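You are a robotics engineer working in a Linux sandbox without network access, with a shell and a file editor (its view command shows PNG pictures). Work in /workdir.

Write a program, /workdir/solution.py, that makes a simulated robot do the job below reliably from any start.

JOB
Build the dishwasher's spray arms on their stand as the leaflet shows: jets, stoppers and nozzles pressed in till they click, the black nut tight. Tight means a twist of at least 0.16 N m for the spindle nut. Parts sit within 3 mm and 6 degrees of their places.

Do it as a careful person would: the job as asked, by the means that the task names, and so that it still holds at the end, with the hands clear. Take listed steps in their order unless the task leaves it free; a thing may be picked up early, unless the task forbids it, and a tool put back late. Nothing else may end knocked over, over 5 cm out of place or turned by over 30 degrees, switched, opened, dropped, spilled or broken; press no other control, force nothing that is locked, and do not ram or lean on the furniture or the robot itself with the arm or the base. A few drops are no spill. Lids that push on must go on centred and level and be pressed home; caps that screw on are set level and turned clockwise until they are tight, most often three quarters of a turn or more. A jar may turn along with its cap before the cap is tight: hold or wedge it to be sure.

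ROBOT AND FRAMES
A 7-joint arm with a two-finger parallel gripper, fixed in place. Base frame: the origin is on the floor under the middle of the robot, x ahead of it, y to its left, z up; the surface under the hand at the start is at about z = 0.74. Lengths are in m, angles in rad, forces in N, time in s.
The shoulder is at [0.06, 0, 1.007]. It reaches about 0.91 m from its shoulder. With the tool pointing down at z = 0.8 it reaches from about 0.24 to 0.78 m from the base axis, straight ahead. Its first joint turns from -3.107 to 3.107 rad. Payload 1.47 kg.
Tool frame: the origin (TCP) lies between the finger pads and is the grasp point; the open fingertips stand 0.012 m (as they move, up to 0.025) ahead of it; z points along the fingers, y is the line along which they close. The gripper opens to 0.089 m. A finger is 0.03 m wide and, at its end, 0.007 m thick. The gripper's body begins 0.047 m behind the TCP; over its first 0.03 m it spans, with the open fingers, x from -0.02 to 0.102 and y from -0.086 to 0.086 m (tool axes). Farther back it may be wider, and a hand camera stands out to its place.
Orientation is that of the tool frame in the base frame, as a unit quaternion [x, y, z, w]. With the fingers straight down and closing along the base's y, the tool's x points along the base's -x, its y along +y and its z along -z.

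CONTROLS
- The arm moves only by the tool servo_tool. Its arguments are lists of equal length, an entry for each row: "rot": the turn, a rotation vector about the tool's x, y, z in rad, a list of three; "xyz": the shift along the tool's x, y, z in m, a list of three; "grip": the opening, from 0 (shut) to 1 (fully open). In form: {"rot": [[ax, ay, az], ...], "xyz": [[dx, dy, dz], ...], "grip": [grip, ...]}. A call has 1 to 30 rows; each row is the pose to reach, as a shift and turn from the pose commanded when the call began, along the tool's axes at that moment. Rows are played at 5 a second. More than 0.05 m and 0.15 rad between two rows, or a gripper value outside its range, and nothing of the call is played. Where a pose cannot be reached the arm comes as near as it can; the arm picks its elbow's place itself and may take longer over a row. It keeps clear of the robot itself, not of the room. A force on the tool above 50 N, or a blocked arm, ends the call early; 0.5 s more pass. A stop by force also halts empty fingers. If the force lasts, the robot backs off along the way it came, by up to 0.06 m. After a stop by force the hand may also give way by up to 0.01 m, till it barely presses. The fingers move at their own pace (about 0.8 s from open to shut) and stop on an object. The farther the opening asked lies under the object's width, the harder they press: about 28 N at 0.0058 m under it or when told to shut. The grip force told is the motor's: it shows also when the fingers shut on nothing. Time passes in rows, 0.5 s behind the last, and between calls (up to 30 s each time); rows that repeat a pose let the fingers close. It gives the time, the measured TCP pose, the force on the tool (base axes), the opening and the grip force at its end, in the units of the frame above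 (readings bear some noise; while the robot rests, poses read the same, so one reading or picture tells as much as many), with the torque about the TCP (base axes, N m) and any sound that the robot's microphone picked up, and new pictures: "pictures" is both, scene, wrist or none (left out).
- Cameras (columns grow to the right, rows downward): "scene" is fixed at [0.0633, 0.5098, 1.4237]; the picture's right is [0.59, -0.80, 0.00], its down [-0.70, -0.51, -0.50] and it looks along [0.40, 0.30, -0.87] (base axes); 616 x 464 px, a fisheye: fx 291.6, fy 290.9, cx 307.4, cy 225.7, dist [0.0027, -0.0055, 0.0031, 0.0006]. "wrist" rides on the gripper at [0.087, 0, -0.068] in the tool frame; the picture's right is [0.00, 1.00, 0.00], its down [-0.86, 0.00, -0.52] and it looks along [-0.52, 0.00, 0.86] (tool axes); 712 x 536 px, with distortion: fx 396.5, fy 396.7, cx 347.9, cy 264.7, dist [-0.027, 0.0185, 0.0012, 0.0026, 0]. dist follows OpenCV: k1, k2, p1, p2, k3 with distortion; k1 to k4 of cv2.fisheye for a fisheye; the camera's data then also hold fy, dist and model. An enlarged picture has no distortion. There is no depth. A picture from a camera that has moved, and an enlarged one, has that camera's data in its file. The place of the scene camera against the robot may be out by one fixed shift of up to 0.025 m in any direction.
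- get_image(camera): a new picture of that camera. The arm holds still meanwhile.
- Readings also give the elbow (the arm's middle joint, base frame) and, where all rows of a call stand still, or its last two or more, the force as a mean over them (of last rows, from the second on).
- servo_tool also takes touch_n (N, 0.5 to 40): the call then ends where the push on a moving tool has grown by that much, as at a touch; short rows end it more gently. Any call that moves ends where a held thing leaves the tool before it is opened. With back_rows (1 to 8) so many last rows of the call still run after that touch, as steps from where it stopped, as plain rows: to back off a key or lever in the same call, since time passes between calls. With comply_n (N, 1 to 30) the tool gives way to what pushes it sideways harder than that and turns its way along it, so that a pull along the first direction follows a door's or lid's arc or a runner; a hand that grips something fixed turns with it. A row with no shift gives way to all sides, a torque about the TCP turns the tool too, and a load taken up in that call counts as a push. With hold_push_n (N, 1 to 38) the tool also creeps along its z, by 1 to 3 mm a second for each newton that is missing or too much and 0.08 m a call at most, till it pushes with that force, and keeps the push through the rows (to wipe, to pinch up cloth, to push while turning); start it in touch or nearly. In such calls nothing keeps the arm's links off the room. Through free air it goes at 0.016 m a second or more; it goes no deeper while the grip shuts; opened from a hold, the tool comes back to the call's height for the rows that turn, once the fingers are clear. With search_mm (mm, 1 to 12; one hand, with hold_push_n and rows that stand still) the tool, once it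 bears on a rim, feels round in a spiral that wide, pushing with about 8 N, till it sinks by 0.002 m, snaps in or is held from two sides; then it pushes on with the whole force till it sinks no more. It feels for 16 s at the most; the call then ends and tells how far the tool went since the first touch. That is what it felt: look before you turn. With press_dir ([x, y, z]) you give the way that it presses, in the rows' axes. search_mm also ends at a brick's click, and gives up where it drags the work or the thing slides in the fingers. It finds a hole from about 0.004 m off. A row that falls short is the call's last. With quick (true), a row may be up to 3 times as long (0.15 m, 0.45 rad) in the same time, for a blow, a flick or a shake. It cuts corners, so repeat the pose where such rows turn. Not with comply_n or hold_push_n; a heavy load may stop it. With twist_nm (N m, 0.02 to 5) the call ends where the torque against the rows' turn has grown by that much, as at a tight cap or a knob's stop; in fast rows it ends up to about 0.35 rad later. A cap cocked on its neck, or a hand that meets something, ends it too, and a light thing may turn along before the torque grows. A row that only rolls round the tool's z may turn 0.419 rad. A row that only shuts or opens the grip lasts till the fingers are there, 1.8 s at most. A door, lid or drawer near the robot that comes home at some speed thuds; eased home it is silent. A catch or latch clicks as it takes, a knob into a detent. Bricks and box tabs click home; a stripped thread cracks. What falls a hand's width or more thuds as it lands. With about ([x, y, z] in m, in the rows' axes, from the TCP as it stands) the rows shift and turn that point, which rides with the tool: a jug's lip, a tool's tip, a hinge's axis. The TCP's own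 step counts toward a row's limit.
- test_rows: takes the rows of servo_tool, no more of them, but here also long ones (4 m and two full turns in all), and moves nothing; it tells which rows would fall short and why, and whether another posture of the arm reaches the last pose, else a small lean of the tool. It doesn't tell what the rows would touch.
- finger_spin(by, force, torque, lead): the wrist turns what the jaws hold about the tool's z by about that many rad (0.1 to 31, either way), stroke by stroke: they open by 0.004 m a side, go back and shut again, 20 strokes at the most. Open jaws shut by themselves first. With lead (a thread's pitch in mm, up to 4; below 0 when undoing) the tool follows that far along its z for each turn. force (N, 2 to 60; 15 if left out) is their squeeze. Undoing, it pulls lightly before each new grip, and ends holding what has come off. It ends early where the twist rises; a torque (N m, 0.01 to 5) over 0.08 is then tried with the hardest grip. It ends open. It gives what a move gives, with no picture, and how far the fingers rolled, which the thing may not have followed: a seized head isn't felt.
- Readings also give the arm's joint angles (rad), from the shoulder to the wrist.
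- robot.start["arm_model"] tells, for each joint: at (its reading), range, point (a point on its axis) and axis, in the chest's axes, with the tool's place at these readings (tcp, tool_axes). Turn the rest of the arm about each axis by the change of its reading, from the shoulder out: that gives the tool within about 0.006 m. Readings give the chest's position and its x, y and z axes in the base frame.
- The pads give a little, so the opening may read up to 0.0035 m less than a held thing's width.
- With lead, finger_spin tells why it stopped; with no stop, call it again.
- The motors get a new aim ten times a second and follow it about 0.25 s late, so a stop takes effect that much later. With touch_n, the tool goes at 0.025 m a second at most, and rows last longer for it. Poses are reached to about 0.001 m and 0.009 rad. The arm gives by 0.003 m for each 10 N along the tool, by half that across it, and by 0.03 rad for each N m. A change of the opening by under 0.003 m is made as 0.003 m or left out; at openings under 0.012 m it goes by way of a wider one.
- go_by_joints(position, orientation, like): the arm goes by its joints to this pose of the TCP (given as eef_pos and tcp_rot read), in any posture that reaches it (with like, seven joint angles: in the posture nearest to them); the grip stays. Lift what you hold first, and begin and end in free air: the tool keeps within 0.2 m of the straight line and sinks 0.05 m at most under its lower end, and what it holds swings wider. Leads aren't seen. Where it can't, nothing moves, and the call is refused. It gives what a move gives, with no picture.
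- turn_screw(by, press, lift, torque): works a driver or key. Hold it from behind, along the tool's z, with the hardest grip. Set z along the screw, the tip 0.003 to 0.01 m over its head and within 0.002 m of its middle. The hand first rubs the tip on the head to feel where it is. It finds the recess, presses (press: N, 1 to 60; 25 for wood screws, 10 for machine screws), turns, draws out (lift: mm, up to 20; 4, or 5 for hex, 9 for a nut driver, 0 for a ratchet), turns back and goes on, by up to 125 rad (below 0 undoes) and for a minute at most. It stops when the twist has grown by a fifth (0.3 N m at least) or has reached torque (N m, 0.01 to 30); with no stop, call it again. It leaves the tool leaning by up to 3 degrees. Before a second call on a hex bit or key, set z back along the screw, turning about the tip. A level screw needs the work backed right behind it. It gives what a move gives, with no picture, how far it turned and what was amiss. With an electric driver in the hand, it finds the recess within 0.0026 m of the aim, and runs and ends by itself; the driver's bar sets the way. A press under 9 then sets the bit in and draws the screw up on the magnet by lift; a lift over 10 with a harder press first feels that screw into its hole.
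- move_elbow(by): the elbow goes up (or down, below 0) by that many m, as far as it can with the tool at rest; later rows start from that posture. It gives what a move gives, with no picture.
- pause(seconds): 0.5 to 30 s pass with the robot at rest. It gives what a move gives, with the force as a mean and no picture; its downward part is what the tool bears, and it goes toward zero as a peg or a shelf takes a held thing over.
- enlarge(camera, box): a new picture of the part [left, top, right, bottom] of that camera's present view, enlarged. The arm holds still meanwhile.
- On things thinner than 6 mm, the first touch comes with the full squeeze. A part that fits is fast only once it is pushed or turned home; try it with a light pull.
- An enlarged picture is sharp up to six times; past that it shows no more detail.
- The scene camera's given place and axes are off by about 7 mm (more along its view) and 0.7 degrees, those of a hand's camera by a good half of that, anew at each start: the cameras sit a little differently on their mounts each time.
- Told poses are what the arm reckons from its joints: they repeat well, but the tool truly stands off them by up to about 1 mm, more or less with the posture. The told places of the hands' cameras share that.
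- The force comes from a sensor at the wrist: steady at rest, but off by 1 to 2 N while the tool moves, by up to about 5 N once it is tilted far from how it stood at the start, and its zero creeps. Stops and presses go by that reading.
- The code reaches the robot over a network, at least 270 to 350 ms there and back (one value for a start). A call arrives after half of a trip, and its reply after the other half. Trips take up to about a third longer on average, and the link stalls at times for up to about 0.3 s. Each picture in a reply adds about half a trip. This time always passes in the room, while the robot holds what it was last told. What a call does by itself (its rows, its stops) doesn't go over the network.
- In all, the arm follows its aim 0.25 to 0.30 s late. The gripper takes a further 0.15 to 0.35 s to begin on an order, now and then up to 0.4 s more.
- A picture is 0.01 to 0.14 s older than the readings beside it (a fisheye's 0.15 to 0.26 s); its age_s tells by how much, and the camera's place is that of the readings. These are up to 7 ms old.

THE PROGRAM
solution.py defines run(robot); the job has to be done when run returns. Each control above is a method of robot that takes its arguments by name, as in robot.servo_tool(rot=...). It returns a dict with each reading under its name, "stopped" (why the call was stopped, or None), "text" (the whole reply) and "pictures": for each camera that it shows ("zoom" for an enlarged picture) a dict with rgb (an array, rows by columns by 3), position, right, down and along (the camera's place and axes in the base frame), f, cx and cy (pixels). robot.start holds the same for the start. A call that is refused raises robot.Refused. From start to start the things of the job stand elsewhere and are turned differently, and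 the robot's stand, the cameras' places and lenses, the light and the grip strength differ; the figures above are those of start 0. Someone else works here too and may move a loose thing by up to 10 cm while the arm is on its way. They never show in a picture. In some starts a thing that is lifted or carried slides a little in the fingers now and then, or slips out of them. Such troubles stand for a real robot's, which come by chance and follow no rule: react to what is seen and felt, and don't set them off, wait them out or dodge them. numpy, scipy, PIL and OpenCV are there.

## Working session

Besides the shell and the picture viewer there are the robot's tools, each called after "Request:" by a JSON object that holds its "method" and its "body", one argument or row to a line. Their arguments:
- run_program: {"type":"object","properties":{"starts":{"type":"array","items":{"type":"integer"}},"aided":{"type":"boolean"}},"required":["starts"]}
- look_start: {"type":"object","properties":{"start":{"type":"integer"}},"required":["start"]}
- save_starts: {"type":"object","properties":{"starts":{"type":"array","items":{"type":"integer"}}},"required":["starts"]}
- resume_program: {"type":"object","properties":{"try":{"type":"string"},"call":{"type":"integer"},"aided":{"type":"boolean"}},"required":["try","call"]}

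Start 0 reads:
t: 0.0
eef_pos: [0.3643, 0.144, 1.1268]
tcp_rot: [0.0, 1.0, 0.0, 0.0]
wrist_force: [0.0, 0.0, 0.0]
torque: [0.0, 0.0, 0.0]
opening: 0.0888
finger_force: 0.0
joint angles: [1.216, -0.559, -0.531, 2.005, -0.272, 1.628, -2.403]
elbow: [0.044, -0.1187, 1.2789]
chest position: [-0.0, 0.0001, 1.0069]
chest axes: [[1.0, 0.0002, 0.0], [-0.0002, 1.0, 0.0], [0.0, 0.0, 1.0]]
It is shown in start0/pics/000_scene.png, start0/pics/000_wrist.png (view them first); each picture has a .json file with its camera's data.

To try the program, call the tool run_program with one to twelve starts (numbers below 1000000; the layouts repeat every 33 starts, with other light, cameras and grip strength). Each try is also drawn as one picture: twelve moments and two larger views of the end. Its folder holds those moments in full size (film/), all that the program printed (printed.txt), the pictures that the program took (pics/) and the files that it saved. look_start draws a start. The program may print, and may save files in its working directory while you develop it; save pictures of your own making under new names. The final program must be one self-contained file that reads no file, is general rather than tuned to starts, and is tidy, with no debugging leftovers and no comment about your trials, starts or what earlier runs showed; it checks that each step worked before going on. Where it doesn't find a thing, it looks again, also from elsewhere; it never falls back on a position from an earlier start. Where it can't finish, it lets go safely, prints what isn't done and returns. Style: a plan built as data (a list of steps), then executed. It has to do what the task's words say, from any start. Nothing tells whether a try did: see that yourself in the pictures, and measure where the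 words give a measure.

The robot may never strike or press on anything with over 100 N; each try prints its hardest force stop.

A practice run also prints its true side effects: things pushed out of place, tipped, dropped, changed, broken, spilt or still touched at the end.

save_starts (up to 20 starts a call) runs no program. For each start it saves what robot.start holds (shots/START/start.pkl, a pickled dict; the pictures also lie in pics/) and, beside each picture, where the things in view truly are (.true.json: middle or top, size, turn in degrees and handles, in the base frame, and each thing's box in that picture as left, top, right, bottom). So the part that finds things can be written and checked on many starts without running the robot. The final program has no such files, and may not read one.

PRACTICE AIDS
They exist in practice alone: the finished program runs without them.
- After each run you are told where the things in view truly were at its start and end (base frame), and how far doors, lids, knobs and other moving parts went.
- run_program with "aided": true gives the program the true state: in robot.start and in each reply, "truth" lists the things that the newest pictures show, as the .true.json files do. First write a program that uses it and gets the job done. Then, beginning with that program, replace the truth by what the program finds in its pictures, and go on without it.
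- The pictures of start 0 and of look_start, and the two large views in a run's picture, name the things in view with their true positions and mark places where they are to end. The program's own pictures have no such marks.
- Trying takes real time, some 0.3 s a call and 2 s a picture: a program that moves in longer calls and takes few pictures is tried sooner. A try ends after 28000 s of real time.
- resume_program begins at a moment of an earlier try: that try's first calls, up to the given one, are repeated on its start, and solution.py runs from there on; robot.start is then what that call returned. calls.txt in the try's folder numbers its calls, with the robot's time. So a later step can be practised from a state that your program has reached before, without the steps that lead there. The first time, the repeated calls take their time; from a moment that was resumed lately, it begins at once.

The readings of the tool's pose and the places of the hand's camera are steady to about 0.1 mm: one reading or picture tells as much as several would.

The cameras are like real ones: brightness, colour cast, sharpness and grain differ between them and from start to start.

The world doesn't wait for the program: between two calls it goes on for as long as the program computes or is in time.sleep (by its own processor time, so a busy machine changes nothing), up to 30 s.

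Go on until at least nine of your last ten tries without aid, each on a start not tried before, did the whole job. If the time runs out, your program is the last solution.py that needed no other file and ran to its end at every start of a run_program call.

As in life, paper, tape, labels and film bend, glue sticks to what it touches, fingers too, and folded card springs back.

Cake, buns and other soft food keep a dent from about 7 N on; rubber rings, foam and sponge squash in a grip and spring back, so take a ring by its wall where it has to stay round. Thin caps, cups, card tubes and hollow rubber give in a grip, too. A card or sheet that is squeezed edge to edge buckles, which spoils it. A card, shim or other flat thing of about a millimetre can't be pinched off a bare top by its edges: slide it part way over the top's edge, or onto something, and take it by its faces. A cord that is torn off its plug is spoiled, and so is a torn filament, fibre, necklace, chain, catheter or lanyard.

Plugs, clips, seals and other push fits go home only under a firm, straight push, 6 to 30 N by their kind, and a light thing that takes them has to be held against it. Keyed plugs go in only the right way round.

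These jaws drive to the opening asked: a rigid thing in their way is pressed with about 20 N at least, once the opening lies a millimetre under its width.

```bash
cd /workdir; ls -laR . | head -50; cat start0/pics/*.json; nproc; free -g; python3 -c "import cv2, numpy, scipy; print(cv2.__version__, numpy.__version__, scipy.__version__)"
```

```text
.:
total 16
drwxr-xr-x  4 agent agent 4096 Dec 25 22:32 .
drwxr-xr-x 22 root  root  4096 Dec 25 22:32 ..
drwxr-xr-x  2 agent agent 4096 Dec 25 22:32 pics
drwxr-xr-x  3 agent agent 4096 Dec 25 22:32 start0

./pics:
total 8
drwxr-xr-x 2 agent agent 4096 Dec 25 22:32 .
drwxr-xr-x 4 agent agent 4096 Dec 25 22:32 ..

./start0:
total 12
drwxr-xr-x 3 agent agent 4096 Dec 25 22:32 .
drwxr-xr-x 4 agent agent 4096 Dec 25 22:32 ..
drwxr-xr-x 2 agent agent 4096 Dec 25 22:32 pics

./start0/pics:
total 992
drwxr-xr-x 2 agent agent   4096 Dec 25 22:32 .
drwxr-xr-x 3 agent agent   4096 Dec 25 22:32 ..
-rw-r--r-- 1 agent agent    274 Jan  1  1970 000_scene.json
-rw-r--r-- 1 agent agent 460045 Jan  1  1970 000_scene.png
-rw-r--r-- 1 agent agent    272 Jan  1  1970 000_wrist.json
-rw-r--r-- 1 agent agent 535989 Jan  1  1970 000_wrist.png
{"position": [0.0633, 0.5098, 1.4237], "right": [0.5939, -0.8045, 0.0], "down": [-0.6972, -0.5147, -0.4989], "along": [0.4014, 0.2963, -0.8666], "f": 291.6, "cx": 307.4, "cy": 225.7, "fy": 290.9, "dist": [0.0027, -0.0055, 0.0031, 0.0006], "model": "fisheye", "age_s": 0.203}{"position": [0.278, 0.1444, 1.1951], "right": [-0.0015, 1.0, -0.0008], "down": [0.8565, 0.0017, 0.5162], "along": [0.5162, 0.0001, -0.8565], "f": 396.5, "cx": 347.9, "cy": 264.7, "fy": 396.7, "dist": [-0.027, 0.0185, 0.0012, 0.0026, 0], "model": "radial", "age_s": 0.033}2
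               total        used        free      shared  buff/cache   available
Mem:               3           0           3           0           0           3
Swap:              0           0           0
4.12.0 2.3.5 1.16.1
```

View /workdir/start0/pics/000_scene.png

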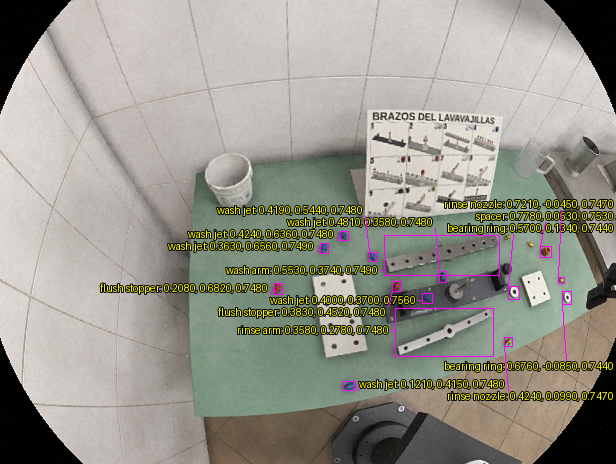

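View /workdir/start0/pics/000_wrist.png

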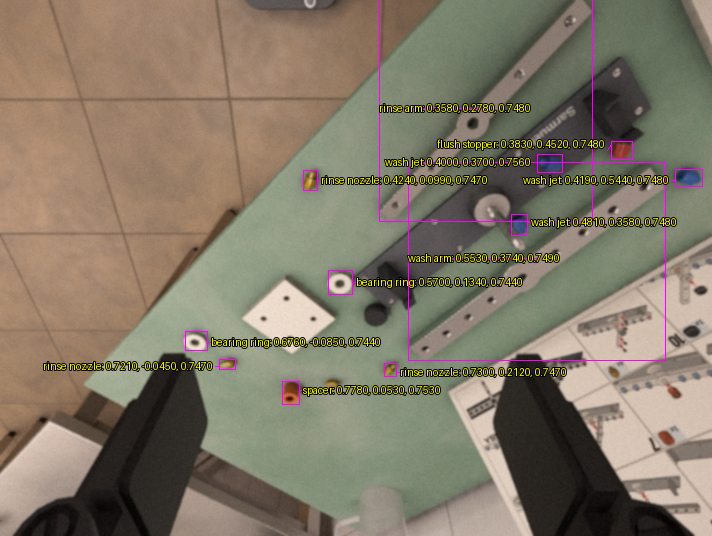

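Request:
{"method": "save_starts", "body": {
  "starts": [0,1,2,3,4,5,6,7,8,9,10,11,12,13,14,15,16,17,18,19]
}}

```text
shots/0: start.pkl, pics/000_scene.true.json, pics/000_wrist.true.json
shots/1: start.pkl, pics/000_scene.true.json, pics/000_wrist.true.json
shots/2: start.pkl, pics/000_scene.true.json, pics/000_wrist.true.json
shots/3: start.pkl, pics/000_scene.true.json, pics/000_wrist.true.json
shots/4: start.pkl, pics/000_scene.true.json, pics/000_wrist.true.json
shots/5: start.pkl, pics/000_scene.true.json, pics/000_wrist.true.json
shots/6: start.pkl, pics/000_scene.true.json, pics/000_wrist.true.json
shots/7: start.pkl, pics/000_scene.true.json, pics/000_wrist.true.json
shots/8: start.pkl, pics/000_scene.true.json, pics/000_wrist.true.json
shots/9: start.pkl, pics/000_scene.true.json, pics/000_wrist.true.json
shots/10: start.pkl, pics/000_scene.true.json, pics/000_wrist.true.json
shots/11: start.pkl, pics/000_scene.true.json, pics/000_wrist.true.json
shots/12: start.pkl, pics/000_scene.true.json, pics/000_wrist.true.json
shots/13: start.pkl, pics/000_scene.true.json, pics/000_wrist.true.json
shots/14: start.pkl, pics/000_scene.true.json, pics/000_wrist.true.json
shots/15: start.pkl, pics/000_scene.true.json, pics/000_wrist.true.json
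shots/16: start.pkl, pics/000_scene.true.json, pics/000_wrist.true.json
shots/17: start.pkl, pics/000_scene.true.json, pics/000_wrist.true.json
shots/18: start.pkl, pics/000_scene.true.json, pics/000_wrist.true.json
shots/19: start.pkl, pics/000_scene.true.json, pics/000_wrist.true.json
```

```bash
cd /workdir; ls -R shots | head -30; cat shots/0/pics/*scene*.true.json
```

```text
shots:
0
1
10
11
12
13
14
15
16
17
18
19
2
3
4
5
6
7
8
9

shots/0:
pics
start.pkl

shots/0/pics:
000_scene.json
000_scene.png
000_scene.true.json
{"time_s": 0.0, "things": [{"name": "bearing ring", "centre": [0.57, 0.134, 0.744], "size": [0.032, 0.032, 0.009], "yaw": 30.0, "tilt": 0, "foot_top_z": [0.74, 0.749], "box": [508, 286, 519, 299]}, {"name": "wash arm", "centre": [0.553, 0.374, 0.749], "size": [0.37, 0.048, 0.018], "yaw": 138.0, "tilt": 0, "foot_top_z": [0.74, 0.758], "box": [384, 235, 499, 275]}, {"name": "spacer", "centre": [0.778, 0.053, 0.753], "size": [0.026, 0.026, 0.026], "yaw": -165.0, "tilt": 0, "foot_top_z": [0.74, 0.766], "box": [540, 246, 551, 257]}, {"name": "rinse arm", "centre": [0.358, 0.278, 0.748], "size": [0.28, 0.034, 0.016], "yaw": -39.0, "tilt": 0, "foot_top_z": [0.74, 0.756], "box": [395, 308, 493, 356]}, {"name": "bearing ring", "centre": [0.676, -0.085, 0.744], "size": [0.032, 0.032, 0.009], "yaw": -159.0, "tilt": 0, "foot_top_z": [0.74, 0.749], "box": [562, 291, 571, 304]}, {"name": "wash jet", "centre": [0.363, 0.656, 0.749], "size": [0.017, 0.017, 0.024], "yaw": 111.0, "tilt": 90, "foot_top_z": [0.737, 0.761], "box": [320, 243, 328, 253]}, {"name": "wash jet", "centre": [0.424, 0.636, 0.748], "size": [0.017, 0.017, 0.024], "yaw": 148.0, "tilt": 90, "foot_top_z": [0.74, 0.757], "box": [340, 231, 348, 240]}, {"name": "wash jet", "centre": [0.481, 0.358, 0.748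], "size": [0.017, 0.017, 0.024], "yaw": 26.0, "tilt": 90, "foot_top_z": [0.74, 0.757], "box": [439, 271, 446, 282]}, {"name": "wash jet", "centre": [0.121, 0.415, 0.748], "size": [0.017, 0.017, 0.024], "yaw": 146.0, "tilt": 90, "foot_top_z": [0.74, 0.757], "box": [343, 381, 355, 390]}, {"name": "wash jet", "centre": [0.4, 0.37, 0.756], "size": [0.017, 0.017, 0.024], "yaw": -100.0, "tilt": 90, "foot_top_z": [0.748, 0.765], "box": [422, 293, 432, 303]}, {"name": "wash jet", "centre": [0.419, 0.544, 0.748], "size": [0.017, 0.017, 0.024], "yaw": 75.0, "tilt": 90, "foot_top_z": [0.74, 0.757], "box": [369, 252, 377, 261]}, {"name": "flush stopper", "centre": [0.208, 0.682, 0.748], "size": [0.017, 0.017, 0.024], "yaw": -154.0, "tilt": 90, "foot_top_z": [0.74, 0.757], "box": [274, 283, 282, 294]}, {"name": "flush stopper", "centre": [0.383, 0.452, 0.748], "size": [0.017, 0.017, 0.024], "yaw": -178.0, "tilt": 90, "foot_top_z": [0.74, 0.757], "box": [392, 281, 401, 291]}, {"name": "rinse nozzle", "centre": [0.721, -0.045, 0.747], "size": [0.014, 0.014, 0.023], "yaw": 98.0, "tilt": 90, "foot_top_z": [0.74, 0.754], "box": [558, 277, 564, 283]}, {"name": "rinse nozzle", "centre": [0.424, 0.099, 0.747], "size": [0.014, 0.014, 0.023], "yaw": -21.0, "tilt": 90, "foot_top_z": [0.74, 0.754], "box": [504, 337, 512, 346]}, {"name": "rinse nozzle", "centre": [0.73, 0.212, 0.747], "size": [0.014, 0.014, 0.023], "yaw": -33.0, "tilt": 90, "foot_top_z": [0.74, 0.754]}]}
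```

Request:
{"method": "save_starts", "body": {
  "starts": [20,21,22,23,24,25,26,27,28,29,30,31,32]
}}

```text
shots/20: start.pkl, pics/000_scene.true.json, pics/000_wrist.true.json
shots/21: start.pkl, pics/000_scene.true.json, pics/000_wrist.true.json
shots/22: start.pkl, pics/000_scene.true.json, pics/000_wrist.true.json
shots/23: start.pkl, pics/000_scene.true.json, pics/000_wrist.true.json
shots/24: start.pkl, pics/000_scene.true.json, pics/000_wrist.true.json
shots/25: start.pkl, pics/000_scene.true.json, pics/000_wrist.true.json
shots/26: start.pkl, pics/000_scene.true.json, pics/000_wrist.true.json
shots/27: start.pkl, pics/000_scene.true.json, pics/000_wrist.true.json
shots/28: start.pkl, pics/000_scene.true.json, pics/000_wrist.true.json
shots/29: start.pkl, pics/000_scene.true.json, pics/000_wrist.true.json
shots/30: start.pkl, pics/000_scene.true.json, pics/000_wrist.true.json
shots/31: start.pkl, pics/000_scene.true.json, pics/000_wrist.true.json
shots/32: start.pkl, pics/000_scene.true.json, pics/000_wrist.true.json
```

```bash
cd /workdir; python3 -c "
import pickle
s=pickle.load(open('shots/0/start.pkl','rb'))
for k,v in s.items():
    if k=='pictures':
        for c,p in v.items(): print(c,{a:(b.shape if a=='rgb' else b) for a,b in p.items()})
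    else: print(k,repr(v))
"; cat shots/0/pics/*wrist*.true.json
python3 -c "
from PIL import Image
W=Image.new('RGB',(616*3,464*3))
for i in range(9):
    W.paste(Image.open(f'shots/{i}/pics/000_scene.png'),((i%3)*616,(i//3)*464))
W.save('/tmp/m.png')
"
```

```text
stopped None
text 't: 0.0\neef_pos: [0.3643, 0.144, 1.1268]\ntcp_rot: [0.0, 1.0, 0.0, 0.0]\nwrist_force: [0.0, 0.0, 0.0]\ntorque: [0.0, 0.0, 0.0]\nopening: 0.0888\nfinger_force: 0.0\njoint angles: [1.216, -0.559, -0.531, 2.005, -0.272, 1.628, -2.403]\nelbow: [0.044, -0.1187, 1.2789]\nchest position: [-0.0, 0.0001, 1.0069]\nchest axes: [[1.0, 0.0002, 0.0], [-0.0002, 1.0, 0.0], [0.0, 0.0, 1.0]]'
t 0.0
eef_pos [0.3643, 0.144, 1.1268]
tcp_rot [0.0, 1.0, 0.0, 0.0]
wrist_force [0.0, 0.0, 0.0]
torque [0.0, 0.0, 0.0]
opening 0.0888
finger_force 0.0
joint angles [1.216, -0.559, -0.531, 2.005, -0.272, 1.628, -2.403]
elbow [0.044, -0.1187, 1.2789]
chest position [-0.0, 0.0001, 1.0069]
chest axes [[1.0, 0.0002, 0.0], [-0.0002, 1.0, 0.0], [0.0, 0.0, 1.0]]
scene {'position': array([0.0633, 0.5098, 1.4237]), 'right': array([ 0.5939, -0.8045,  0.    ]), 'down': array([-0.6972, -0.5147, -0.4989]), 'along': array([ 0.4014,  0.2963, -0.8666]), 'f': 291.6, 'cx': 307.4, 'cy': 225.7, 'fy': 290.9, 'dist': array([ 0.0027, -0.0055,  0.0031,  0.0006]), 'model': 'fisheye', 'age_s': 0.203, 'rgb': (464, 616, 3)}
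wrist {'position': array([0.278 , 0.1444, 1.1951]), 'right': array([-1.5e-03,  1.0e+00, -8.0e-04]), 'down': array([0.8565, 0.0017, 0.5162]), 'along': array([ 5.162e-01,  1.000e-04, -8.565e-01]), 'f': 396.5, 'cx': 347.9, 'cy': 264.7, 'fy': 396.7, 'dist': array([-0.027 ,  0.0185,  0.0012,  0.0026,  0.    ]), 'model': 'radial', 'age_s': 0.033, 'rgb': (536, 712, 3)}
arm_model {'at': [1.2158, -0.5592, -0.53075, 2.00556, -0.27262, 1.62857, -2.40384], 'range': [[-3.05433, 3.05433], [-2.02458, 2.05949], [-3.05433, 3.05433], [-0.05236, 3.15905], [-3.05433, 3.05433], [-1.65806, 3.10669], [-3.05433, 3.05433]], 'point': [[0.06, 0.0, 0.0], [0.06, 0.0, 0.0], [0.006, -0.1457, 0.2484], [0.0442, -0.119, 0.2724], [0.308, 0.0927, 0.3667], [0.308, 0.0927, 0.3667], [0.3643, 0.1439, 0.2697]], 'axis': [[0.0, 0.0, 1.0], [-0.9377, 0.3476, 0.0], [-0.1844, -0.4974, 0.8477], [-0.6595, 0.7021, 0.2685], [0.7386, 0.6717, 0.0578], [-0.6728, 0.7399, -0.0002], [0.0002, -0.0001, -1.0]], 'slides': [False, False, False, False, False, False, False], 'tcp': [0.3643, 0.1438, 0.1199], 'tool_axes': [[-1.0, -0.0002, -0.0002], [-0.0002, 1.0, -0.0001], [0.0002, -0.0001, -1.0]]}
{"time_s": 0.0, "things": [{"name": "bearing ring", "centre": [0.57, 0.134, 0.744], "size": [0.032, 0.032, 0.009], "yaw": 30.0, "tilt": 0, "foot_top_z": [0.74, 0.749], "box": [328, 270, 352, 294]}, {"name": "wash arm", "centre": [0.553, 0.374, 0.749], "size": [0.37, 0.048, 0.018], "yaw": 138.0, "tilt": 0, "foot_top_z": [0.74, 0.758], "box": [408, 162, 665, 360]}, {"name": "spacer", "centre": [0.778, 0.053, 0.753], "size": [0.026, 0.026, 0.026], "yaw": -165.0, "tilt": 0, "foot_top_z": [0.74, 0.766], "box": [282, 381, 299, 404]}, {"name": "rinse arm", "centre": [0.358, 0.278, 0.748], "size": [0.28, 0.034, 0.016], "yaw": -39.0, "tilt": 0, "foot_top_z":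 [0.74, 0.756], "box": [379, -4, 592, 221]}, {"name": "bearing ring", "centre": [0.676, -0.085, 0.744], "size": [0.032, 0.032, 0.009], "yaw": -159.0, "tilt": 0, "foot_top_z": [0.74, 0.749], "box": [185, 331, 207, 350]}, {"name": "wash jet", "centre": [0.363, 0.656, 0.749], "size": [0.017, 0.017, 0.024], "yaw": 111.0, "tilt": 90, "foot_top_z": [0.737, 0.761]}, {"name": "wash jet", "centre": [0.424, 0.636, 0.748], "size": [0.017, 0.017, 0.024], "yaw": 148.0, "tilt": 90, "foot_top_z": [0.74, 0.757]}, {"name": "wash jet", "centre": [0.481, 0.358, 0.748], "size": [0.017, 0.017, 0.024], "yaw": 26.0, "tilt": 90, "foot_top_z": [0.74, 0.757], "box": [511, 214, 527, 235]}, {"name": "wash jet", "centre": [0.121, 0.415, 0.748], "size": [0.017, 0.017, 0.024], "yaw": 146.0, "tilt": 90, "foot_top_z": [0.74, 0.757]}, {"name": "wash jet", "centre": [0.4, 0.37, 0.756], "size": [0.017, 0.017, 0.024], "yaw": -100.0, "tilt": 90, "foot_top_z": [0.748, 0.765], "box": [537, 154, 562, 172]}, {"name": "wash jet", "centre": [0.419, 0.544, 0.748], "size": [0.017, 0.017, 0.024], "yaw": 75.0, "tilt": 90, "foot_top_z": [0.74, 0.757], "box": [675, 169, 702, 186]}, {"name": "flush stopper", "centre": [0.208, 0.682, 0.748], "size": [0.017, 0.017, 0.024], "yaw": -154.0, "tilt": 90, "foot_top_z": [0.74, 0.757]}, {"name": "flush stopper", "centre": [0.383, 0.452, 0.748], "size": [0.017, 0.017, 0.024], "yaw": -178.0, "tilt": 90, "foot_top_z": [0.74, 0.757], "box": [611, 141, 632, 159]}, {"name": "rinse nozzle", "centre": [0.721, -0.045, 0.747], "size": [0.014, 0.014, 0.023], "yaw": 98.0, "tilt": 90, "foot_top_z": [0.74, 0.754], "box": [219, 359, 235, 369]}, {"name": "rinse nozzle", "centre": [0.424, 0.099, 0.747], "size": [0.014, 0.014, 0.023], "yaw": -21.0, "tilt": 90, "foot_top_z": [0.74, 0.754], "box": [303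, 170, 317, 190]}, {"name": "rinse nozzle", "centre": [0.73, 0.212, 0.747], "size": [0.014, 0.014, 0.023], "yaw": -33.0, "tilt": 90, "foot_top_z": [0.74, 0.754], "box": [384, 363, 396, 376]}]}
```

View /tmp/m.png

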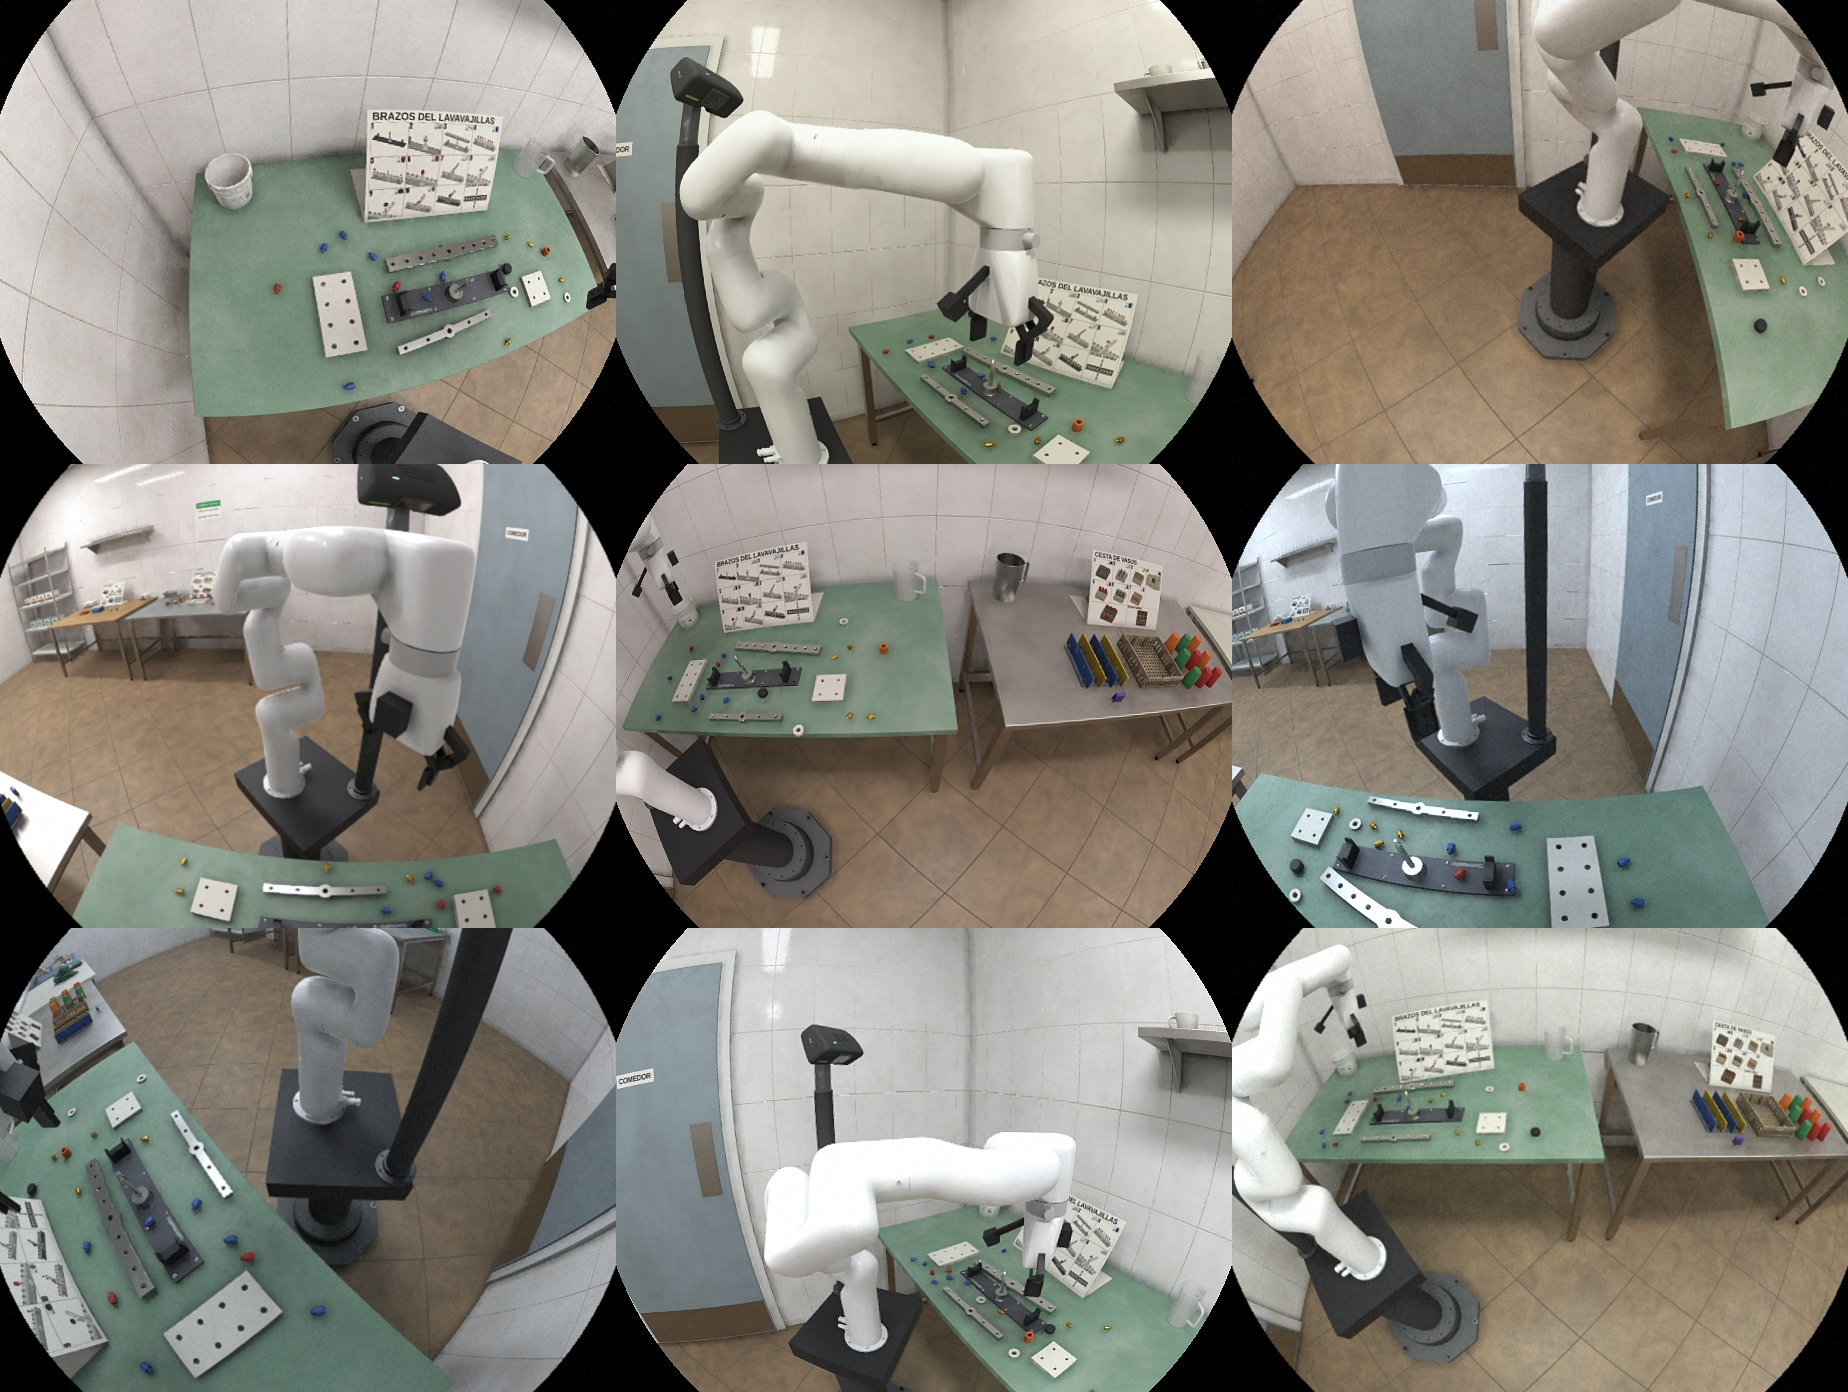

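```bash
cd /workdir; cat > solution.py <<'E'
import numpy as np
from PIL import Image
def run(robot):
    r=robot.enlarge(camera='scene',box=[360,105,510,225]); print(r['text'])
    print({k:v for k,v in r['pictures']['zoom'].items() if k!='rgb'}, r['pictures']['zoom']['rgb'].shape)
    for b in ([365,120,440,165],[430,120,505,165],[365,150,440,195],[430,150,505,195],[362,180,437,225],[425,175,500,220]):
        r=robot.enlarge(camera='scene',box=b)
    print(r.keys())
    print(robot.start.get('truth'))
E
python3 - <<'E'
import json
import numpy as np
for i in range(33):
    T={}
    for c in ('scene','wrist'):
        for t in json.load(open(f'/workdir/shots/{i}/pics/000_{c}.true.json'))['things']:
            T[(t['name'],tuple(t['centre']))]=t
    import pickle
    s=pickle.load(open(f'/workdir/shots/{i}/start.pkl','rb'))
    print(i,s['eef_pos'],s['tcp_rot'],s['joint angles'])
    from collections import Counter
    print('   ',dict(Counter((k[0],t['tilt']) for k,t in T.items())))
    print('   ',[(t['name'],t['centre'],t['yaw']) for t in T.values() if 'arm' in t['name']])
E
```

```text
0 [0.3643, 0.144, 1.1268] [0.0, 1.0, 0.0, 0.0] [1.216, -0.559, -0.531, 2.005, -0.272, 1.628, -2.403]
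    {('bearing ring', 0): 2, ('wash arm', 0): 1, ('spacer', 0): 1, ('rinse arm', 0): 1, ('wash jet', 90): 6, ('flush stopper', 90): 2, ('rinse nozzle', 90): 3}
    [('wash arm', [0.553, 0.374, 0.749], 138.0), ('rinse arm', [0.358, 0.278, 0.748], -39.0)]
1 [0.376, -0.2103, 1.0686] [-0.001, 1.0, 0.0, 0.0] [-0.674, -0.339, 0.072, 2.089, 0.024, 1.389, 2.531]
    {('bearing ring', 0): 2, ('wash arm', 0): 1, ('spacer', 0): 1, ('rinse arm', 0): 1, ('wash jet', 90): 5, ('rinse nozzle', 90): 4, ('spindle nut', 0): 1, ('nozzle board', 0): 1}
    [('wash arm', [0.702, 0.051, 0.749], -86.0), ('rinse arm', [0.478, 0.034, 0.748], -88.0)]
2 [0.3931, 0.1035, 1.0837] [0.0, 1.0, 0.0, -0.001] [1.391, -0.688, -0.752, 2.101, -0.447, 1.58, -2.381]
    {('bearing ring', 0): 2, ('wash arm', 0): 1, ('spacer', 0): 1, ('rinse arm', 0): 1, ('wash jet', 90): 1, ('flush stopper', 90): 1, ('rinse nozzle', 90): 3, ('spindle nut', 0): 1, ('nozzle board', 0): 1}
    [('wash arm', [0.394, 0.445, 0.749], -46.0), ('rinse arm', [0.227, 0.303, 0.748], -44.0)]
3 [0.1081, 0.3568, 1.1469] [-0.001, 1.0, -0.001, 0.0] [1.417, -0.36, 0.014, 1.881, 0.003, 1.62, -1.712]
    {('bearing ring', 0): 2, ('wash arm', 0): 1, ('spacer', 0): 1, ('rinse arm', 0): 1, ('wash jet', 90): 6, ('flush stopper', 90): 2, ('rinse nozzle', 90): 3}
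    [('wash arm', [0.326, 0.52, 0.749], -52.0), ('rinse arm', [0.199, 0.336, 0.748], -43.0)]
4 [0.3555, 0.3986, 1.0999] [0.0, 1.0, 0.0, 0.0] [0.922, 0.07, 0.01, 1.578, 0.0, 1.494, -2.208]
    {('bearing ring', 0): 2, ('wash arm', 0): 1, ('spacer', 0): 1, ('rinse arm', 0): 1, ('wash jet', 90): 6, ('flush stopper', 90): 2, ('spindle nut', 0): 1, ('jet board', 0): 1, ('leaflet', 0): 1}
    [('wash arm', [0.553, 0.325, 0.749], -55.0), ('rinse arm', [0.328, 0.15, 0.748], 134.0)]
5 [0.2975, 0.3455, 1.0975] [0.0, 1.0, 0.0, 0.0] [0.956, -0.197, 0.01, 1.876, 0.002, 1.461, -2.175]
    {('bearing ring', 0): 2, ('wash arm', 0): 1, ('spacer', 0): 1, ('rinse arm', 0): 1, ('wash jet', 90): 6, ('flush stopper', 90): 2, ('rinse nozzle', 90): 3}
    [('wash arm', [0.483, 0.377, 0.749], -65.0), ('rinse arm', [0.295, 0.182, 0.748], -50.0)]
6 [0.3437, 0.3908, 1.0915] [0.0, 1.0, 0.0, 0.0] [0.897, 0.019, 0.045, 1.662, -0.002, 1.461, -2.199]
    {('bearing ring', 0): 2, ('wash arm', 0): 1, ('spacer', 0): 1, ('rinse arm', 0): 1, ('wash jet', 90): 6, ('flush stopper', 90): 2, ('rinse nozzle', 90): 3}
    [('wash arm', [0.485, 0.331, 0.749], -46.0), ('rinse arm', [0.323, 0.147, 0.748], -48.0)]
7 [0.4586, -0.0047, 1.0688] [-0.001, 1.0, 0.0, 0.0] [1.41, -0.723, -1.007, 1.99, -0.593, 1.588, -2.615]
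    {('bearing ring', 0): 2, ('wash arm', 0): 1, ('spacer', 0): 1, ('rinse arm', 0): 1, ('rinse nozzle', 90): 4, ('spindle nut', 0): 1, ('nozzle board', 0): 1}
    [('wash arm', [0.455, 0.342, 0.749], 140.0), ('rinse arm', [0.331, 0.183, 0.748], -42.0)]
8 [0.3636, 0.3908, 1.118] [0.0, 1.0, 0.0, 0.0] [0.899, 0.077, 0.012, 1.517, 0.0, 1.548, -2.231]
    {('bearing ring', 0): 2, ('wash arm', 0): 1, ('spacer', 0): 1, ('rinse arm', 0): 1, ('wash jet', 90): 3, ('flush stopper', 90): 1, ('rinse nozzle', 90): 4, ('spindle nut', 0): 1, ('jet board', 0): 1}
    [('wash arm', [0.529, 0.552, 0.749], -43.0), ('rinse arm', [0.338, 0.331, 0.748], -44.0)]
9 [0.3777, 0.0346, 1.0898] [0.0, 1.0, 0.0, 0.0] [1.332, -0.88, -0.737, 2.14, -0.55, 1.71, -2.417]
    {('bearing ring', 0): 2, ('wash arm', 0): 1, ('spacer', 0): 1, ('rinse arm', 0): 1, ('wash jet', 90): 6, ('flush stopper', 90): 2, ('rinse nozzle', 90): 3}
    [('wash arm', [0.525, 0.375, 0.749], 135.0), ('rinse arm', [0.342, 0.215, 0.748], 124.0)]
10 [0.4121, 0.0124, 1.1475] [0.001, 1.0, -0.001, 0.0] [-1.508, -0.888, 0.822, 1.841, 0.648, 1.918, 2.484]
    {('bearing ring', 0): 2, ('wash arm', 0): 1, ('spacer', 0): 1, ('rinse arm', 0): 1, ('wash jet', 0): 1, ('wash jet', 90): 5, ('flush stopper', 90): 2, ('rinse nozzle', 90): 3}
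    [('wash arm', [0.554, 0.313, 0.749], -46.0), ('rinse arm', [0.415, 0.126, 0.748], -50.0)]
11 [0.1652, 0.382, 1.147] [0.0, 1.0, 0.0, 0.0] [1.26, -0.243, 0.035, 1.777, 0.009, 1.607, -1.848]
    {('bearing ring', 0): 2, ('wash arm', 0): 1, ('spacer', 0): 1, ('rinse arm', 0): 1, ('wash jet', 90): 6, ('flush stopper', 90): 2, ('rinse nozzle', 90): 3}
    [('wash arm', [0.565, 0.475, 0.749], 117.0), ('rinse arm', [0.398, 0.281, 0.748], -50.0)]
12 [0.4042, 0.0808, 1.0895] [-0.002, 1.0, 0.0, 0.001] [1.48, -0.766, -0.82, 2.061, -0.534, 1.648, -2.367]
    {('bearing ring', 0): 2, ('wash arm', 0): 1, ('spacer', 0): 1, ('rinse arm', 0): 1, ('wash jet', 90): 6, ('flush stopper', 90): 2, ('rinse nozzle', 90): 3}
    [('wash arm', [0.569, 0.286, 0.749], -44.0), ('rinse arm', [0.379, 0.14, 0.748], -51.0)]
13 [0.2311, 0.3051, 1.0516] [0.0, 1.0, 0.001, 0.0] [1.047, -0.44, 0.009, 2.222, 0.005, 1.358, -2.087]
    {('bearing ring', 0): 2, ('wash arm', 0): 1, ('spacer', 0): 1, ('rinse arm', 0): 1, ('wash jet', 90): 3, ('flush stopper', 90): 1, ('rinse nozzle', 90): 4, ('spindle nut', 0): 1, ('jet board', 0): 1}
    [('wash arm', [0.463, 0.393, 0.749], -44.0), ('rinse arm', [0.311, 0.242, 0.748], 126.0)]
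14 [0.4195, 0.0286, 1.1127] [-0.001, 1.0, 0.0, 0.0] [1.396, -0.75, -0.84, 1.963, -0.538, 1.712, -2.513]
    {('bearing ring', 0): 2, ('wash arm', 0): 1, ('spacer', 0): 1, ('rinse arm', 0): 1, ('wash jet', 90): 6, ('flush stopper', 90): 2, ('rinse nozzle', 90): 3}
    [('wash arm', [0.498, 0.357, 0.749], -46.0), ('rinse arm', [0.247, 0.255, 0.748], 135.0)]
15 [0.3633, 0.1407, 1.1292] [0.001, 1.0, 0.003, 0.0] [1.18, -0.559, -0.511, 2.005, -0.26, 1.63, -2.421]
    {('bearing ring', 0): 2, ('wash arm', 0): 1, ('spacer', 0): 1, ('rinse arm', 0): 1, ('wash jet', 90): 6, ('flush stopper', 90): 2, ('rinse nozzle', 90): 3}
    [('wash arm', [0.611, 0.053, 0.749], 105.0), ('rinse arm', [0.375, -0.049, 0.748], -114.0)]
16 [0.2248, -0.2896, 1.0824] [0.0, 1.0, 0.0, 0.0] [-1.054, -0.49, 0.002, 2.173, 0.0, 1.459, 2.089]
    {('bearing ring', 0): 2, ('wash arm', 0): 1, ('spacer', 0): 1, ('rinse arm', 0): 1, ('wash jet', 90): 6, ('flush stopper', 90): 2, ('rinse nozzle', 90): 3}
    [('wash arm', [0.665, -0.058, 0.749], -96.0), ('rinse arm', [0.427, -0.173, 0.748], -88.0)]
17 [0.1578, 0.4498, 1.1109] [0.0, 1.0, 0.0, 0.0] [1.34, -0.051, 0.016, 1.686, 0.002, 1.506, -1.785]
    {('bearing ring', 0): 2, ('wash arm', 0): 1, ('spacer', 0): 1, ('rinse arm', 0): 1, ('wash jet', 90): 6, ('flush stopper', 90): 2, ('rinse nozzle', 90): 3}
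    [('wash arm', [0.404, 0.398, 0.749], -45.0), ('rinse arm', [0.278, 0.241, 0.748], -43.0)]
18 [0.2072, 0.308, 1.0656] [0.0, 1.0, 0.0, 0.0] [1.117, -0.468, 0.007, 2.203, 0.003, 1.407, -2.019]
    {('wash arm', 0): 1, ('spacer', 0): 1, ('rinse arm', 0): 1, ('bearing ring', 0): 1, ('wash jet', 90): 6, ('flush stopper', 90): 1, ('rinse nozzle', 90): 4, ('spindle nut', 0): 1}
    [('wash arm', [0.486, 0.304, 0.749], 135.0), ('rinse arm', [0.337, 0.204, 0.748], 128.0)]
19 [0.238, 0.3509, 1.1169] [0.0, 1.0, 0.0, -0.001] [1.089, -0.272, 0.009, 1.892, 0.003, 1.522, -2.044]
    {('bearing ring', 0): 2, ('wash arm', 0): 1, ('spacer', 0): 1, ('rinse arm', 0): 1, ('wash jet', 90): 6, ('flush stopper', 90): 2, ('rinse nozzle', 90): 3}
    [('wash arm', [0.534, 0.322, 0.749], -44.0), ('rinse arm', [0.293, 0.201, 0.748], -49.0)]
20 [0.3943, 0.2422, 1.1005] [0.0, 1.0, 0.0, 0.0] [0.77, -0.218, -0.124, 1.888, -0.028, 1.471, -2.491]
    {('bearing ring', 0): 2, ('wash arm', 0): 1, ('spacer', 0): 1, ('rinse arm', 0): 1, ('wash jet', 90): 1, ('rinse nozzle', 90): 4, ('spindle nut', 0): 1, ('nozzle board', 0): 1, ('leaflet', 0): 1}
    [('wash arm', [0.413, 0.421, 0.749], 127.0), ('rinse arm', [0.267, 0.228, 0.748], -26.0)]
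21 [0.3847, 0.2062, 1.0712] [0.0, 1.0, 0.001, -0.001] [1.025, -0.347, -0.382, 2.063, -0.127, 1.405, -2.456]
    {('bearing ring', 0): 2, ('wash arm', 0): 1, ('spacer', 0): 1, ('rinse arm', 0): 1, ('wash jet', 90): 4, ('flush stopper', 90): 1, ('rinse nozzle', 90): 4, ('spindle nut', 0): 1, ('jet board', 0): 1}
    [('wash arm', [0.534, 0.298, 0.749], -47.0), ('rinse arm', [0.424, 0.094, 0.748], -43.0)]
22 [0.4418, 0.0649, 1.0637] [0.0, 1.0, 0.0, -0.001] [1.491, -0.693, -0.955, 2.042, -0.546, 1.552, -2.466]
    {('bearing ring', 0): 2, ('wash arm', 0): 1, ('spacer', 0): 1, ('rinse arm', 0): 1, ('wash jet', 90): 6, ('flush stopper', 90): 2, ('rinse nozzle', 90): 3}
    [('wash arm', [0.521, 0.447, 0.749], -30.0), ('rinse arm', [0.29, 0.28, 0.748], -37.0)]
23 [0.3916, 0.0049, 1.0678] [0.0, 1.0, 0.0, 0.0] [1.435, -1.021, -0.827, 2.155, -0.695, 1.765, -2.384]
    {('bearing ring', 0): 2, ('wash arm', 0): 1, ('spacer', 0): 1, ('rinse arm', 0): 1, ('rinse nozzle', 90): 2, ('spindle nut', 0): 1, ('nozzle board', 0): 1}
    [('wash arm', [0.406, 0.454, 0.749], 131.0), ('rinse arm', [0.233, 0.287, 0.748], -45.0)]
24 [0.1385, 0.3374, 1.1376] [-0.001, 1.0, 0.0, 0.0] [1.312, -0.414, 0.023, 1.953, 0.01, 1.6, -1.81]
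    {('bearing ring', 0): 2, ('wash arm', 0): 1, ('spacer', 0): 1, ('rinse arm', 0): 1, ('wash jet', 90): 6, ('flush stopper', 90): 2, ('rinse nozzle', 90): 3}
    [('wash arm', [0.521, 0.562, 0.749], -51.0), ('rinse arm', [0.419, 0.294, 0.748], 133.0)]
25 [0.3412, 0.3893, 1.0573] [0.0, 1.0, -0.001, 0.0] [0.916, 0.003, 0.03, 1.778, 0.0, 1.361, -2.196]
    {('bearing ring', 0): 2, ('wash arm', 0): 1, ('spacer', 0): 1, ('rinse arm', 0): 1, ('wash jet', 90): 5, ('wash jet', 180): 1, ('flush stopper', 90): 2, ('rinse nozzle', 90): 3}
    [('wash arm', [0.601, 0.371, 0.749], -90.0), ('rinse arm', [0.367, 0.389, 0.748], -92.0)]
26 [0.3908, 0.028, 1.0641] [0.0, 1.0, 0.0, 0.0] [1.29, -0.853, -0.785, 2.19, -0.564, 1.623, -2.466]
    {('bearing ring', 0): 2, ('wash arm', 0): 1, ('spacer', 0): 1, ('rinse arm', 0): 1, ('wash jet', 90): 5, ('rinse nozzle', 90): 4, ('spindle nut', 0): 1, ('nozzle board', 0): 1}
    [('wash arm', [0.428, 0.428, 0.749], -44.0), ('rinse arm', [0.144, 0.324, 0.748], -35.0)]
27 [0.1947, 0.3501, 1.0779] [0.0, 1.0, 0.0, 0.0] [1.199, -0.351, 0.003, 2.073, 0.002, 1.417, -1.939]
    {('bearing ring', 0): 2, ('wash arm', 0): 1, ('spacer', 0): 1, ('rinse arm', 0): 1, ('wash jet', 90): 6, ('flush stopper', 90): 2, ('rinse nozzle', 90): 3}
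    [('wash arm', [0.472, 0.416, 0.749], 135.0), ('rinse arm', [0.347, 0.271, 0.748], -34.0)]
28 [0.1643, 0.4882, 1.108] [0.0, 1.0, 0.0, 0.0] [1.346, 0.086, 0.014, 1.536, -0.002, 1.52, -1.78]
    {('bearing ring', 0): 2, ('wash arm', 0): 1, ('spacer', 0): 1, ('rinse arm', 0): 1, ('wash jet', 90): 6, ('flush stopper', 90): 2, ('rinse nozzle', 90): 3}
    [('wash arm', [0.537, 0.34, 0.749], 137.0), ('rinse arm', [0.26, 0.297, 0.748], -64.0)]
29 [0.3692, 0.2791, 1.0733] [-0.001, 1.0, 0.0, 0.0] [0.707, -0.211, 0.024, 1.96, 0.005, 1.395, -2.414]
    {('bearing ring', 0): 2, ('wash arm', 0): 1, ('spacer', 0): 1, ('rinse arm', 0): 1, ('wash jet', 90): 6, ('flush stopper', 90): 2, ('rinse nozzle', 90): 3}
    [('wash arm', [0.569, 0.286, 0.749], -44.0), ('rinse arm', [0.409, 0.117, 0.748], -45.0)]
30 [0.3606, 0.3938, 1.1336] [0.0, 1.0, 0.001, 0.0] [0.909, 0.091, 0.01, 1.456, 0.0, 1.595, -2.224]
    {('bearing ring', 0): 2, ('wash arm', 0): 1, ('spacer', 0): 1, ('rinse arm', 0): 1, ('wash jet', 90): 6, ('flush stopper', 90): 2, ('rinse nozzle', 90): 3}
    [('wash arm', [0.496, 0.406, 0.749], -47.0), ('rinse arm', [0.411, 0.13, 0.748], 131.0)]
31 [0.2112, 0.3052, 1.062] [0.0, 1.0, 0.0, 0.0] [1.101, -0.471, 0.007, 2.217, 0.003, 1.396, -2.033]
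    {('bearing ring', 0): 2, ('wash arm', 0): 1, ('spacer', 0): 1, ('rinse arm', 0): 1, ('wash jet', 90): 6, ('flush stopper', 90): 2, ('rinse nozzle', 90): 3}
    [('wash arm', [0.472, 0.381, 0.749], -45.0), ('rinse arm', [0.393, 0.182, 0.748], -52.0)]
32 [0.2194, 0.313, 1.1432] [0.0, 1.0, 0.001, 0.0] [1.093, -0.394, 0.003, 1.922, 0.003, 1.613, -2.044]
    {('bearing ring', 0): 2, ('wash arm', 0): 1, ('spacer', 0): 1, ('rinse arm', 0): 1, ('wash jet', 90): 6, ('flush stopper', 90): 2, ('rinse nozzle', 90): 3}
    [('wash arm', [0.47, 0.361, 0.749], 130.0), ('rinse arm', [0.202, 0.277, 0.748], -47.0)]
```

Request:
{"method": "run_program", "body": {
  "starts": [0],
  "aided": true
}}

```text
start 0: the program ran to its end; ended at 4 s after 7 calls; force stops 0; side effects: none; picture: runs/003_start0/film.png
truly, at the start (base frame, m): bearing ring middle [0.57, 0.134, 0.744], turned 30.0 degrees; wash arm middle [0.553, 0.374, 0.749], turned 138.0 degrees; spacer middle [0.778, 0.053, 0.753], turned -165.0 degrees; rinse arm middle [0.358, 0.278, 0.748], turned -39.0 degrees; bearing ring middle [0.676, -0.085, 0.744], turned -159.0 degrees; wash jet middle [0.363, 0.656, 0.749], turned 111.0 degrees; wash jet middle [0.424, 0.636, 0.748], turned 148.0 degrees; wash jet middle [0.481, 0.358, 0.748], turned 26.0 degrees; wash jet middle [0.121, 0.415, 0.748], turned 146.0 degrees; wash jet middle [0.4, 0.37, 0.756], turned -100.0 degrees; wash jet middle [0.419, 0.544, 0.748], turned 75.0 degrees; flush stopper middle [0.208, 0.682, 0.748], turned -154.0 degrees; flush stopper middle [0.383, 0.452, 0.748], turned -178.0 degrees; rinse nozzle middle [0.721, -0.045, 0.747], turned 98.0 degrees; rinse nozzle middle [0.424, 0.099, 0.747], turned -21.0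 degrees; rinse nozzle middle [0.73, 0.212, 0.747], turned -33.0 degrees
truly, at the end (base frame, m): bearing ring middle [0.57, 0.134, 0.744], turned 30.0 degrees; wash arm middle [0.553, 0.374, 0.749], turned 138.0 degrees; spacer middle [0.778, 0.053, 0.753], turned -165.0 degrees; rinse arm middle [0.358, 0.278, 0.748], turned -39.0 degrees; bearing ring middle [0.676, -0.085, 0.744], turned -159.0 degrees; wash jet middle [0.363, 0.656, 0.749], turned 111.0 degrees; wash jet middle [0.424, 0.636, 0.748], turned 148.0 degrees; wash jet middle [0.481, 0.358, 0.748], turned 26.0 degrees; wash jet middle [0.121, 0.415, 0.748], turned 146.0 degrees; wash jet middle [0.4, 0.37, 0.756], turned -100.0 degrees; wash jet middle [0.419, 0.544, 0.748], turned 75.0 degrees; flush stopper middle [0.208, 0.682, 0.748], turned -154.0 degrees; flush stopper middle [0.383, 0.452, 0.748], turned -178.0 degrees; rinse nozzle middle [0.721, -0.045, 0.747], turned 98.0 degrees; rinse nozzle middle [0.424, 0.099, 0.747], turned -21.0 degrees; rinse nozzle middle [0.73, 0.212, 0.747], turned -33.0 degrees
89]), 'along': array([ 0.4014,  0.2963, -0.8666]), 'f': 858.5, 'cx': -156.7, 'cy': 539.5, 'age_s': 0.203} (616, 616, 3)
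dict_keys(['stopped', 'text', '5.87 times; it has an f, cx and cy of its own', 'truth', 'pictures'])
[{'name': 'bearing ring', 'centre': [0.57, 0.134, 0.744], 'size': [0.032, 0.032, 0.009], 'yaw': 30.0, 'tilt': 0, 'foot_top_z': [0.74, 0.749]}, {'name': 'wash arm', 'centre': [0.553, 0.374, 0.749], 'size': [0.37, 0.048, 0.018], 'yaw': 138.0, 'tilt': 0, 'foot_top_z': [0.74, 0.758]}, {'name': 'spacer', 'centre': [0.778, 0.053, 0.753], 'size': [0.026, 0.026, 0.026], 'yaw': -165.0, 'tilt': 0, 'foot_top_z': [0.74, 0.766]}, {'name': 'rinse arm', 'centre': [0.358, 0.278, 0.748], 'size': [0.28, 0.034, 0.016], 'yaw': -39.0, 'tilt': 0, 'foot_top_z': [0.74, 0.756]}, {'name': 'bearing ring', 'centre': [0.676, -0.085, 0.744], 'size': [0.032, 0.032, 0.009], 'yaw': -159.0, 'tilt': 0, 'foot_top_z': [0.74, 0.749]}, {'name': 'wash jet', 'centre': [0.363, 0.656, 0.749], 'size': [0.017, 0.017, 0.024], 'yaw': 111.0, 'tilt': 90, 'foot_top_z': [0.737, 0.761]}, {'name': 'wash jet', 'centre': [0.424, 0.636, 0.748], 'size': [0.017, 0.017, 0.024], 'yaw': 148.0, 'tilt': 90, 'foot_top_z': [0.74, 0.757]}, {'name': 'wash jet', 'centre': [0.481, 0.358, 0.748], 'size': [0.017, 0.017, 0.024], 'yaw': 26.0, 'tilt': 90, 'foot_top_z': [0.74, 0.757]}, {'name': 'wash jet', 'centre': [0.121, 0.415, 0.748], 'size': [0.017, 0.017, 0.024], 'yaw': 146.0, 'tilt': 90, 'foot_top_z': [0.74, 0.757]}, {'name': 'wash jet', 'centre': [0.4, 0.37, 0.756], 'size': [0.017, 0.017, 0.024], 'yaw': -100.0, 'tilt': 90, 'foot_top_z': [0.748, 0.765]}, {'name': 'wash jet', 'centre': [0.419, 0.544, 0.748], 'size': [0.017, 0.017, 0.024], 'yaw': 75.0, 'tilt': 90, 'foot_top_z': [0.74, 0.757]}, {'name': 'flush stopper', 'centre': [0.208, 0.682, 0.748], 'size': [0.017, 0.017, 0.024], 'yaw': -154.0, 'tilt': 90, 'foot_top_z': [0.74, 0.757]}, {'name':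 'flush stopper', 'centre': [0.383, 0.452, 0.748], 'size': [0.017, 0.017, 0.024], 'yaw': -178.0, 'tilt': 90, 'foot_top_z': [0.74, 0.757]}, {'name': 'rinse nozzle', 'centre': [0.721, -0.045, 0.747], 'size': [0.014, 0.014, 0.023], 'yaw': 98.0, 'tilt': 90, 'foot_top_z': [0.74, 0.754]}, {'name': 'rinse nozzle', 'centre': [0.424, 0.099, 0.747], 'size': [0.014, 0.014, 0.023], 'yaw': -21.0, 'tilt': 90, 'foot_top_z': [0.74, 0.754]}, {'name': 'rinse nozzle', 'centre': [0.73, 0.212, 0.747], 'size': [0.014, 0.014, 0.023], 'yaw': -33.0, 'tilt': 90, 'foot_top_z': [0.74, 0.754]}]
```

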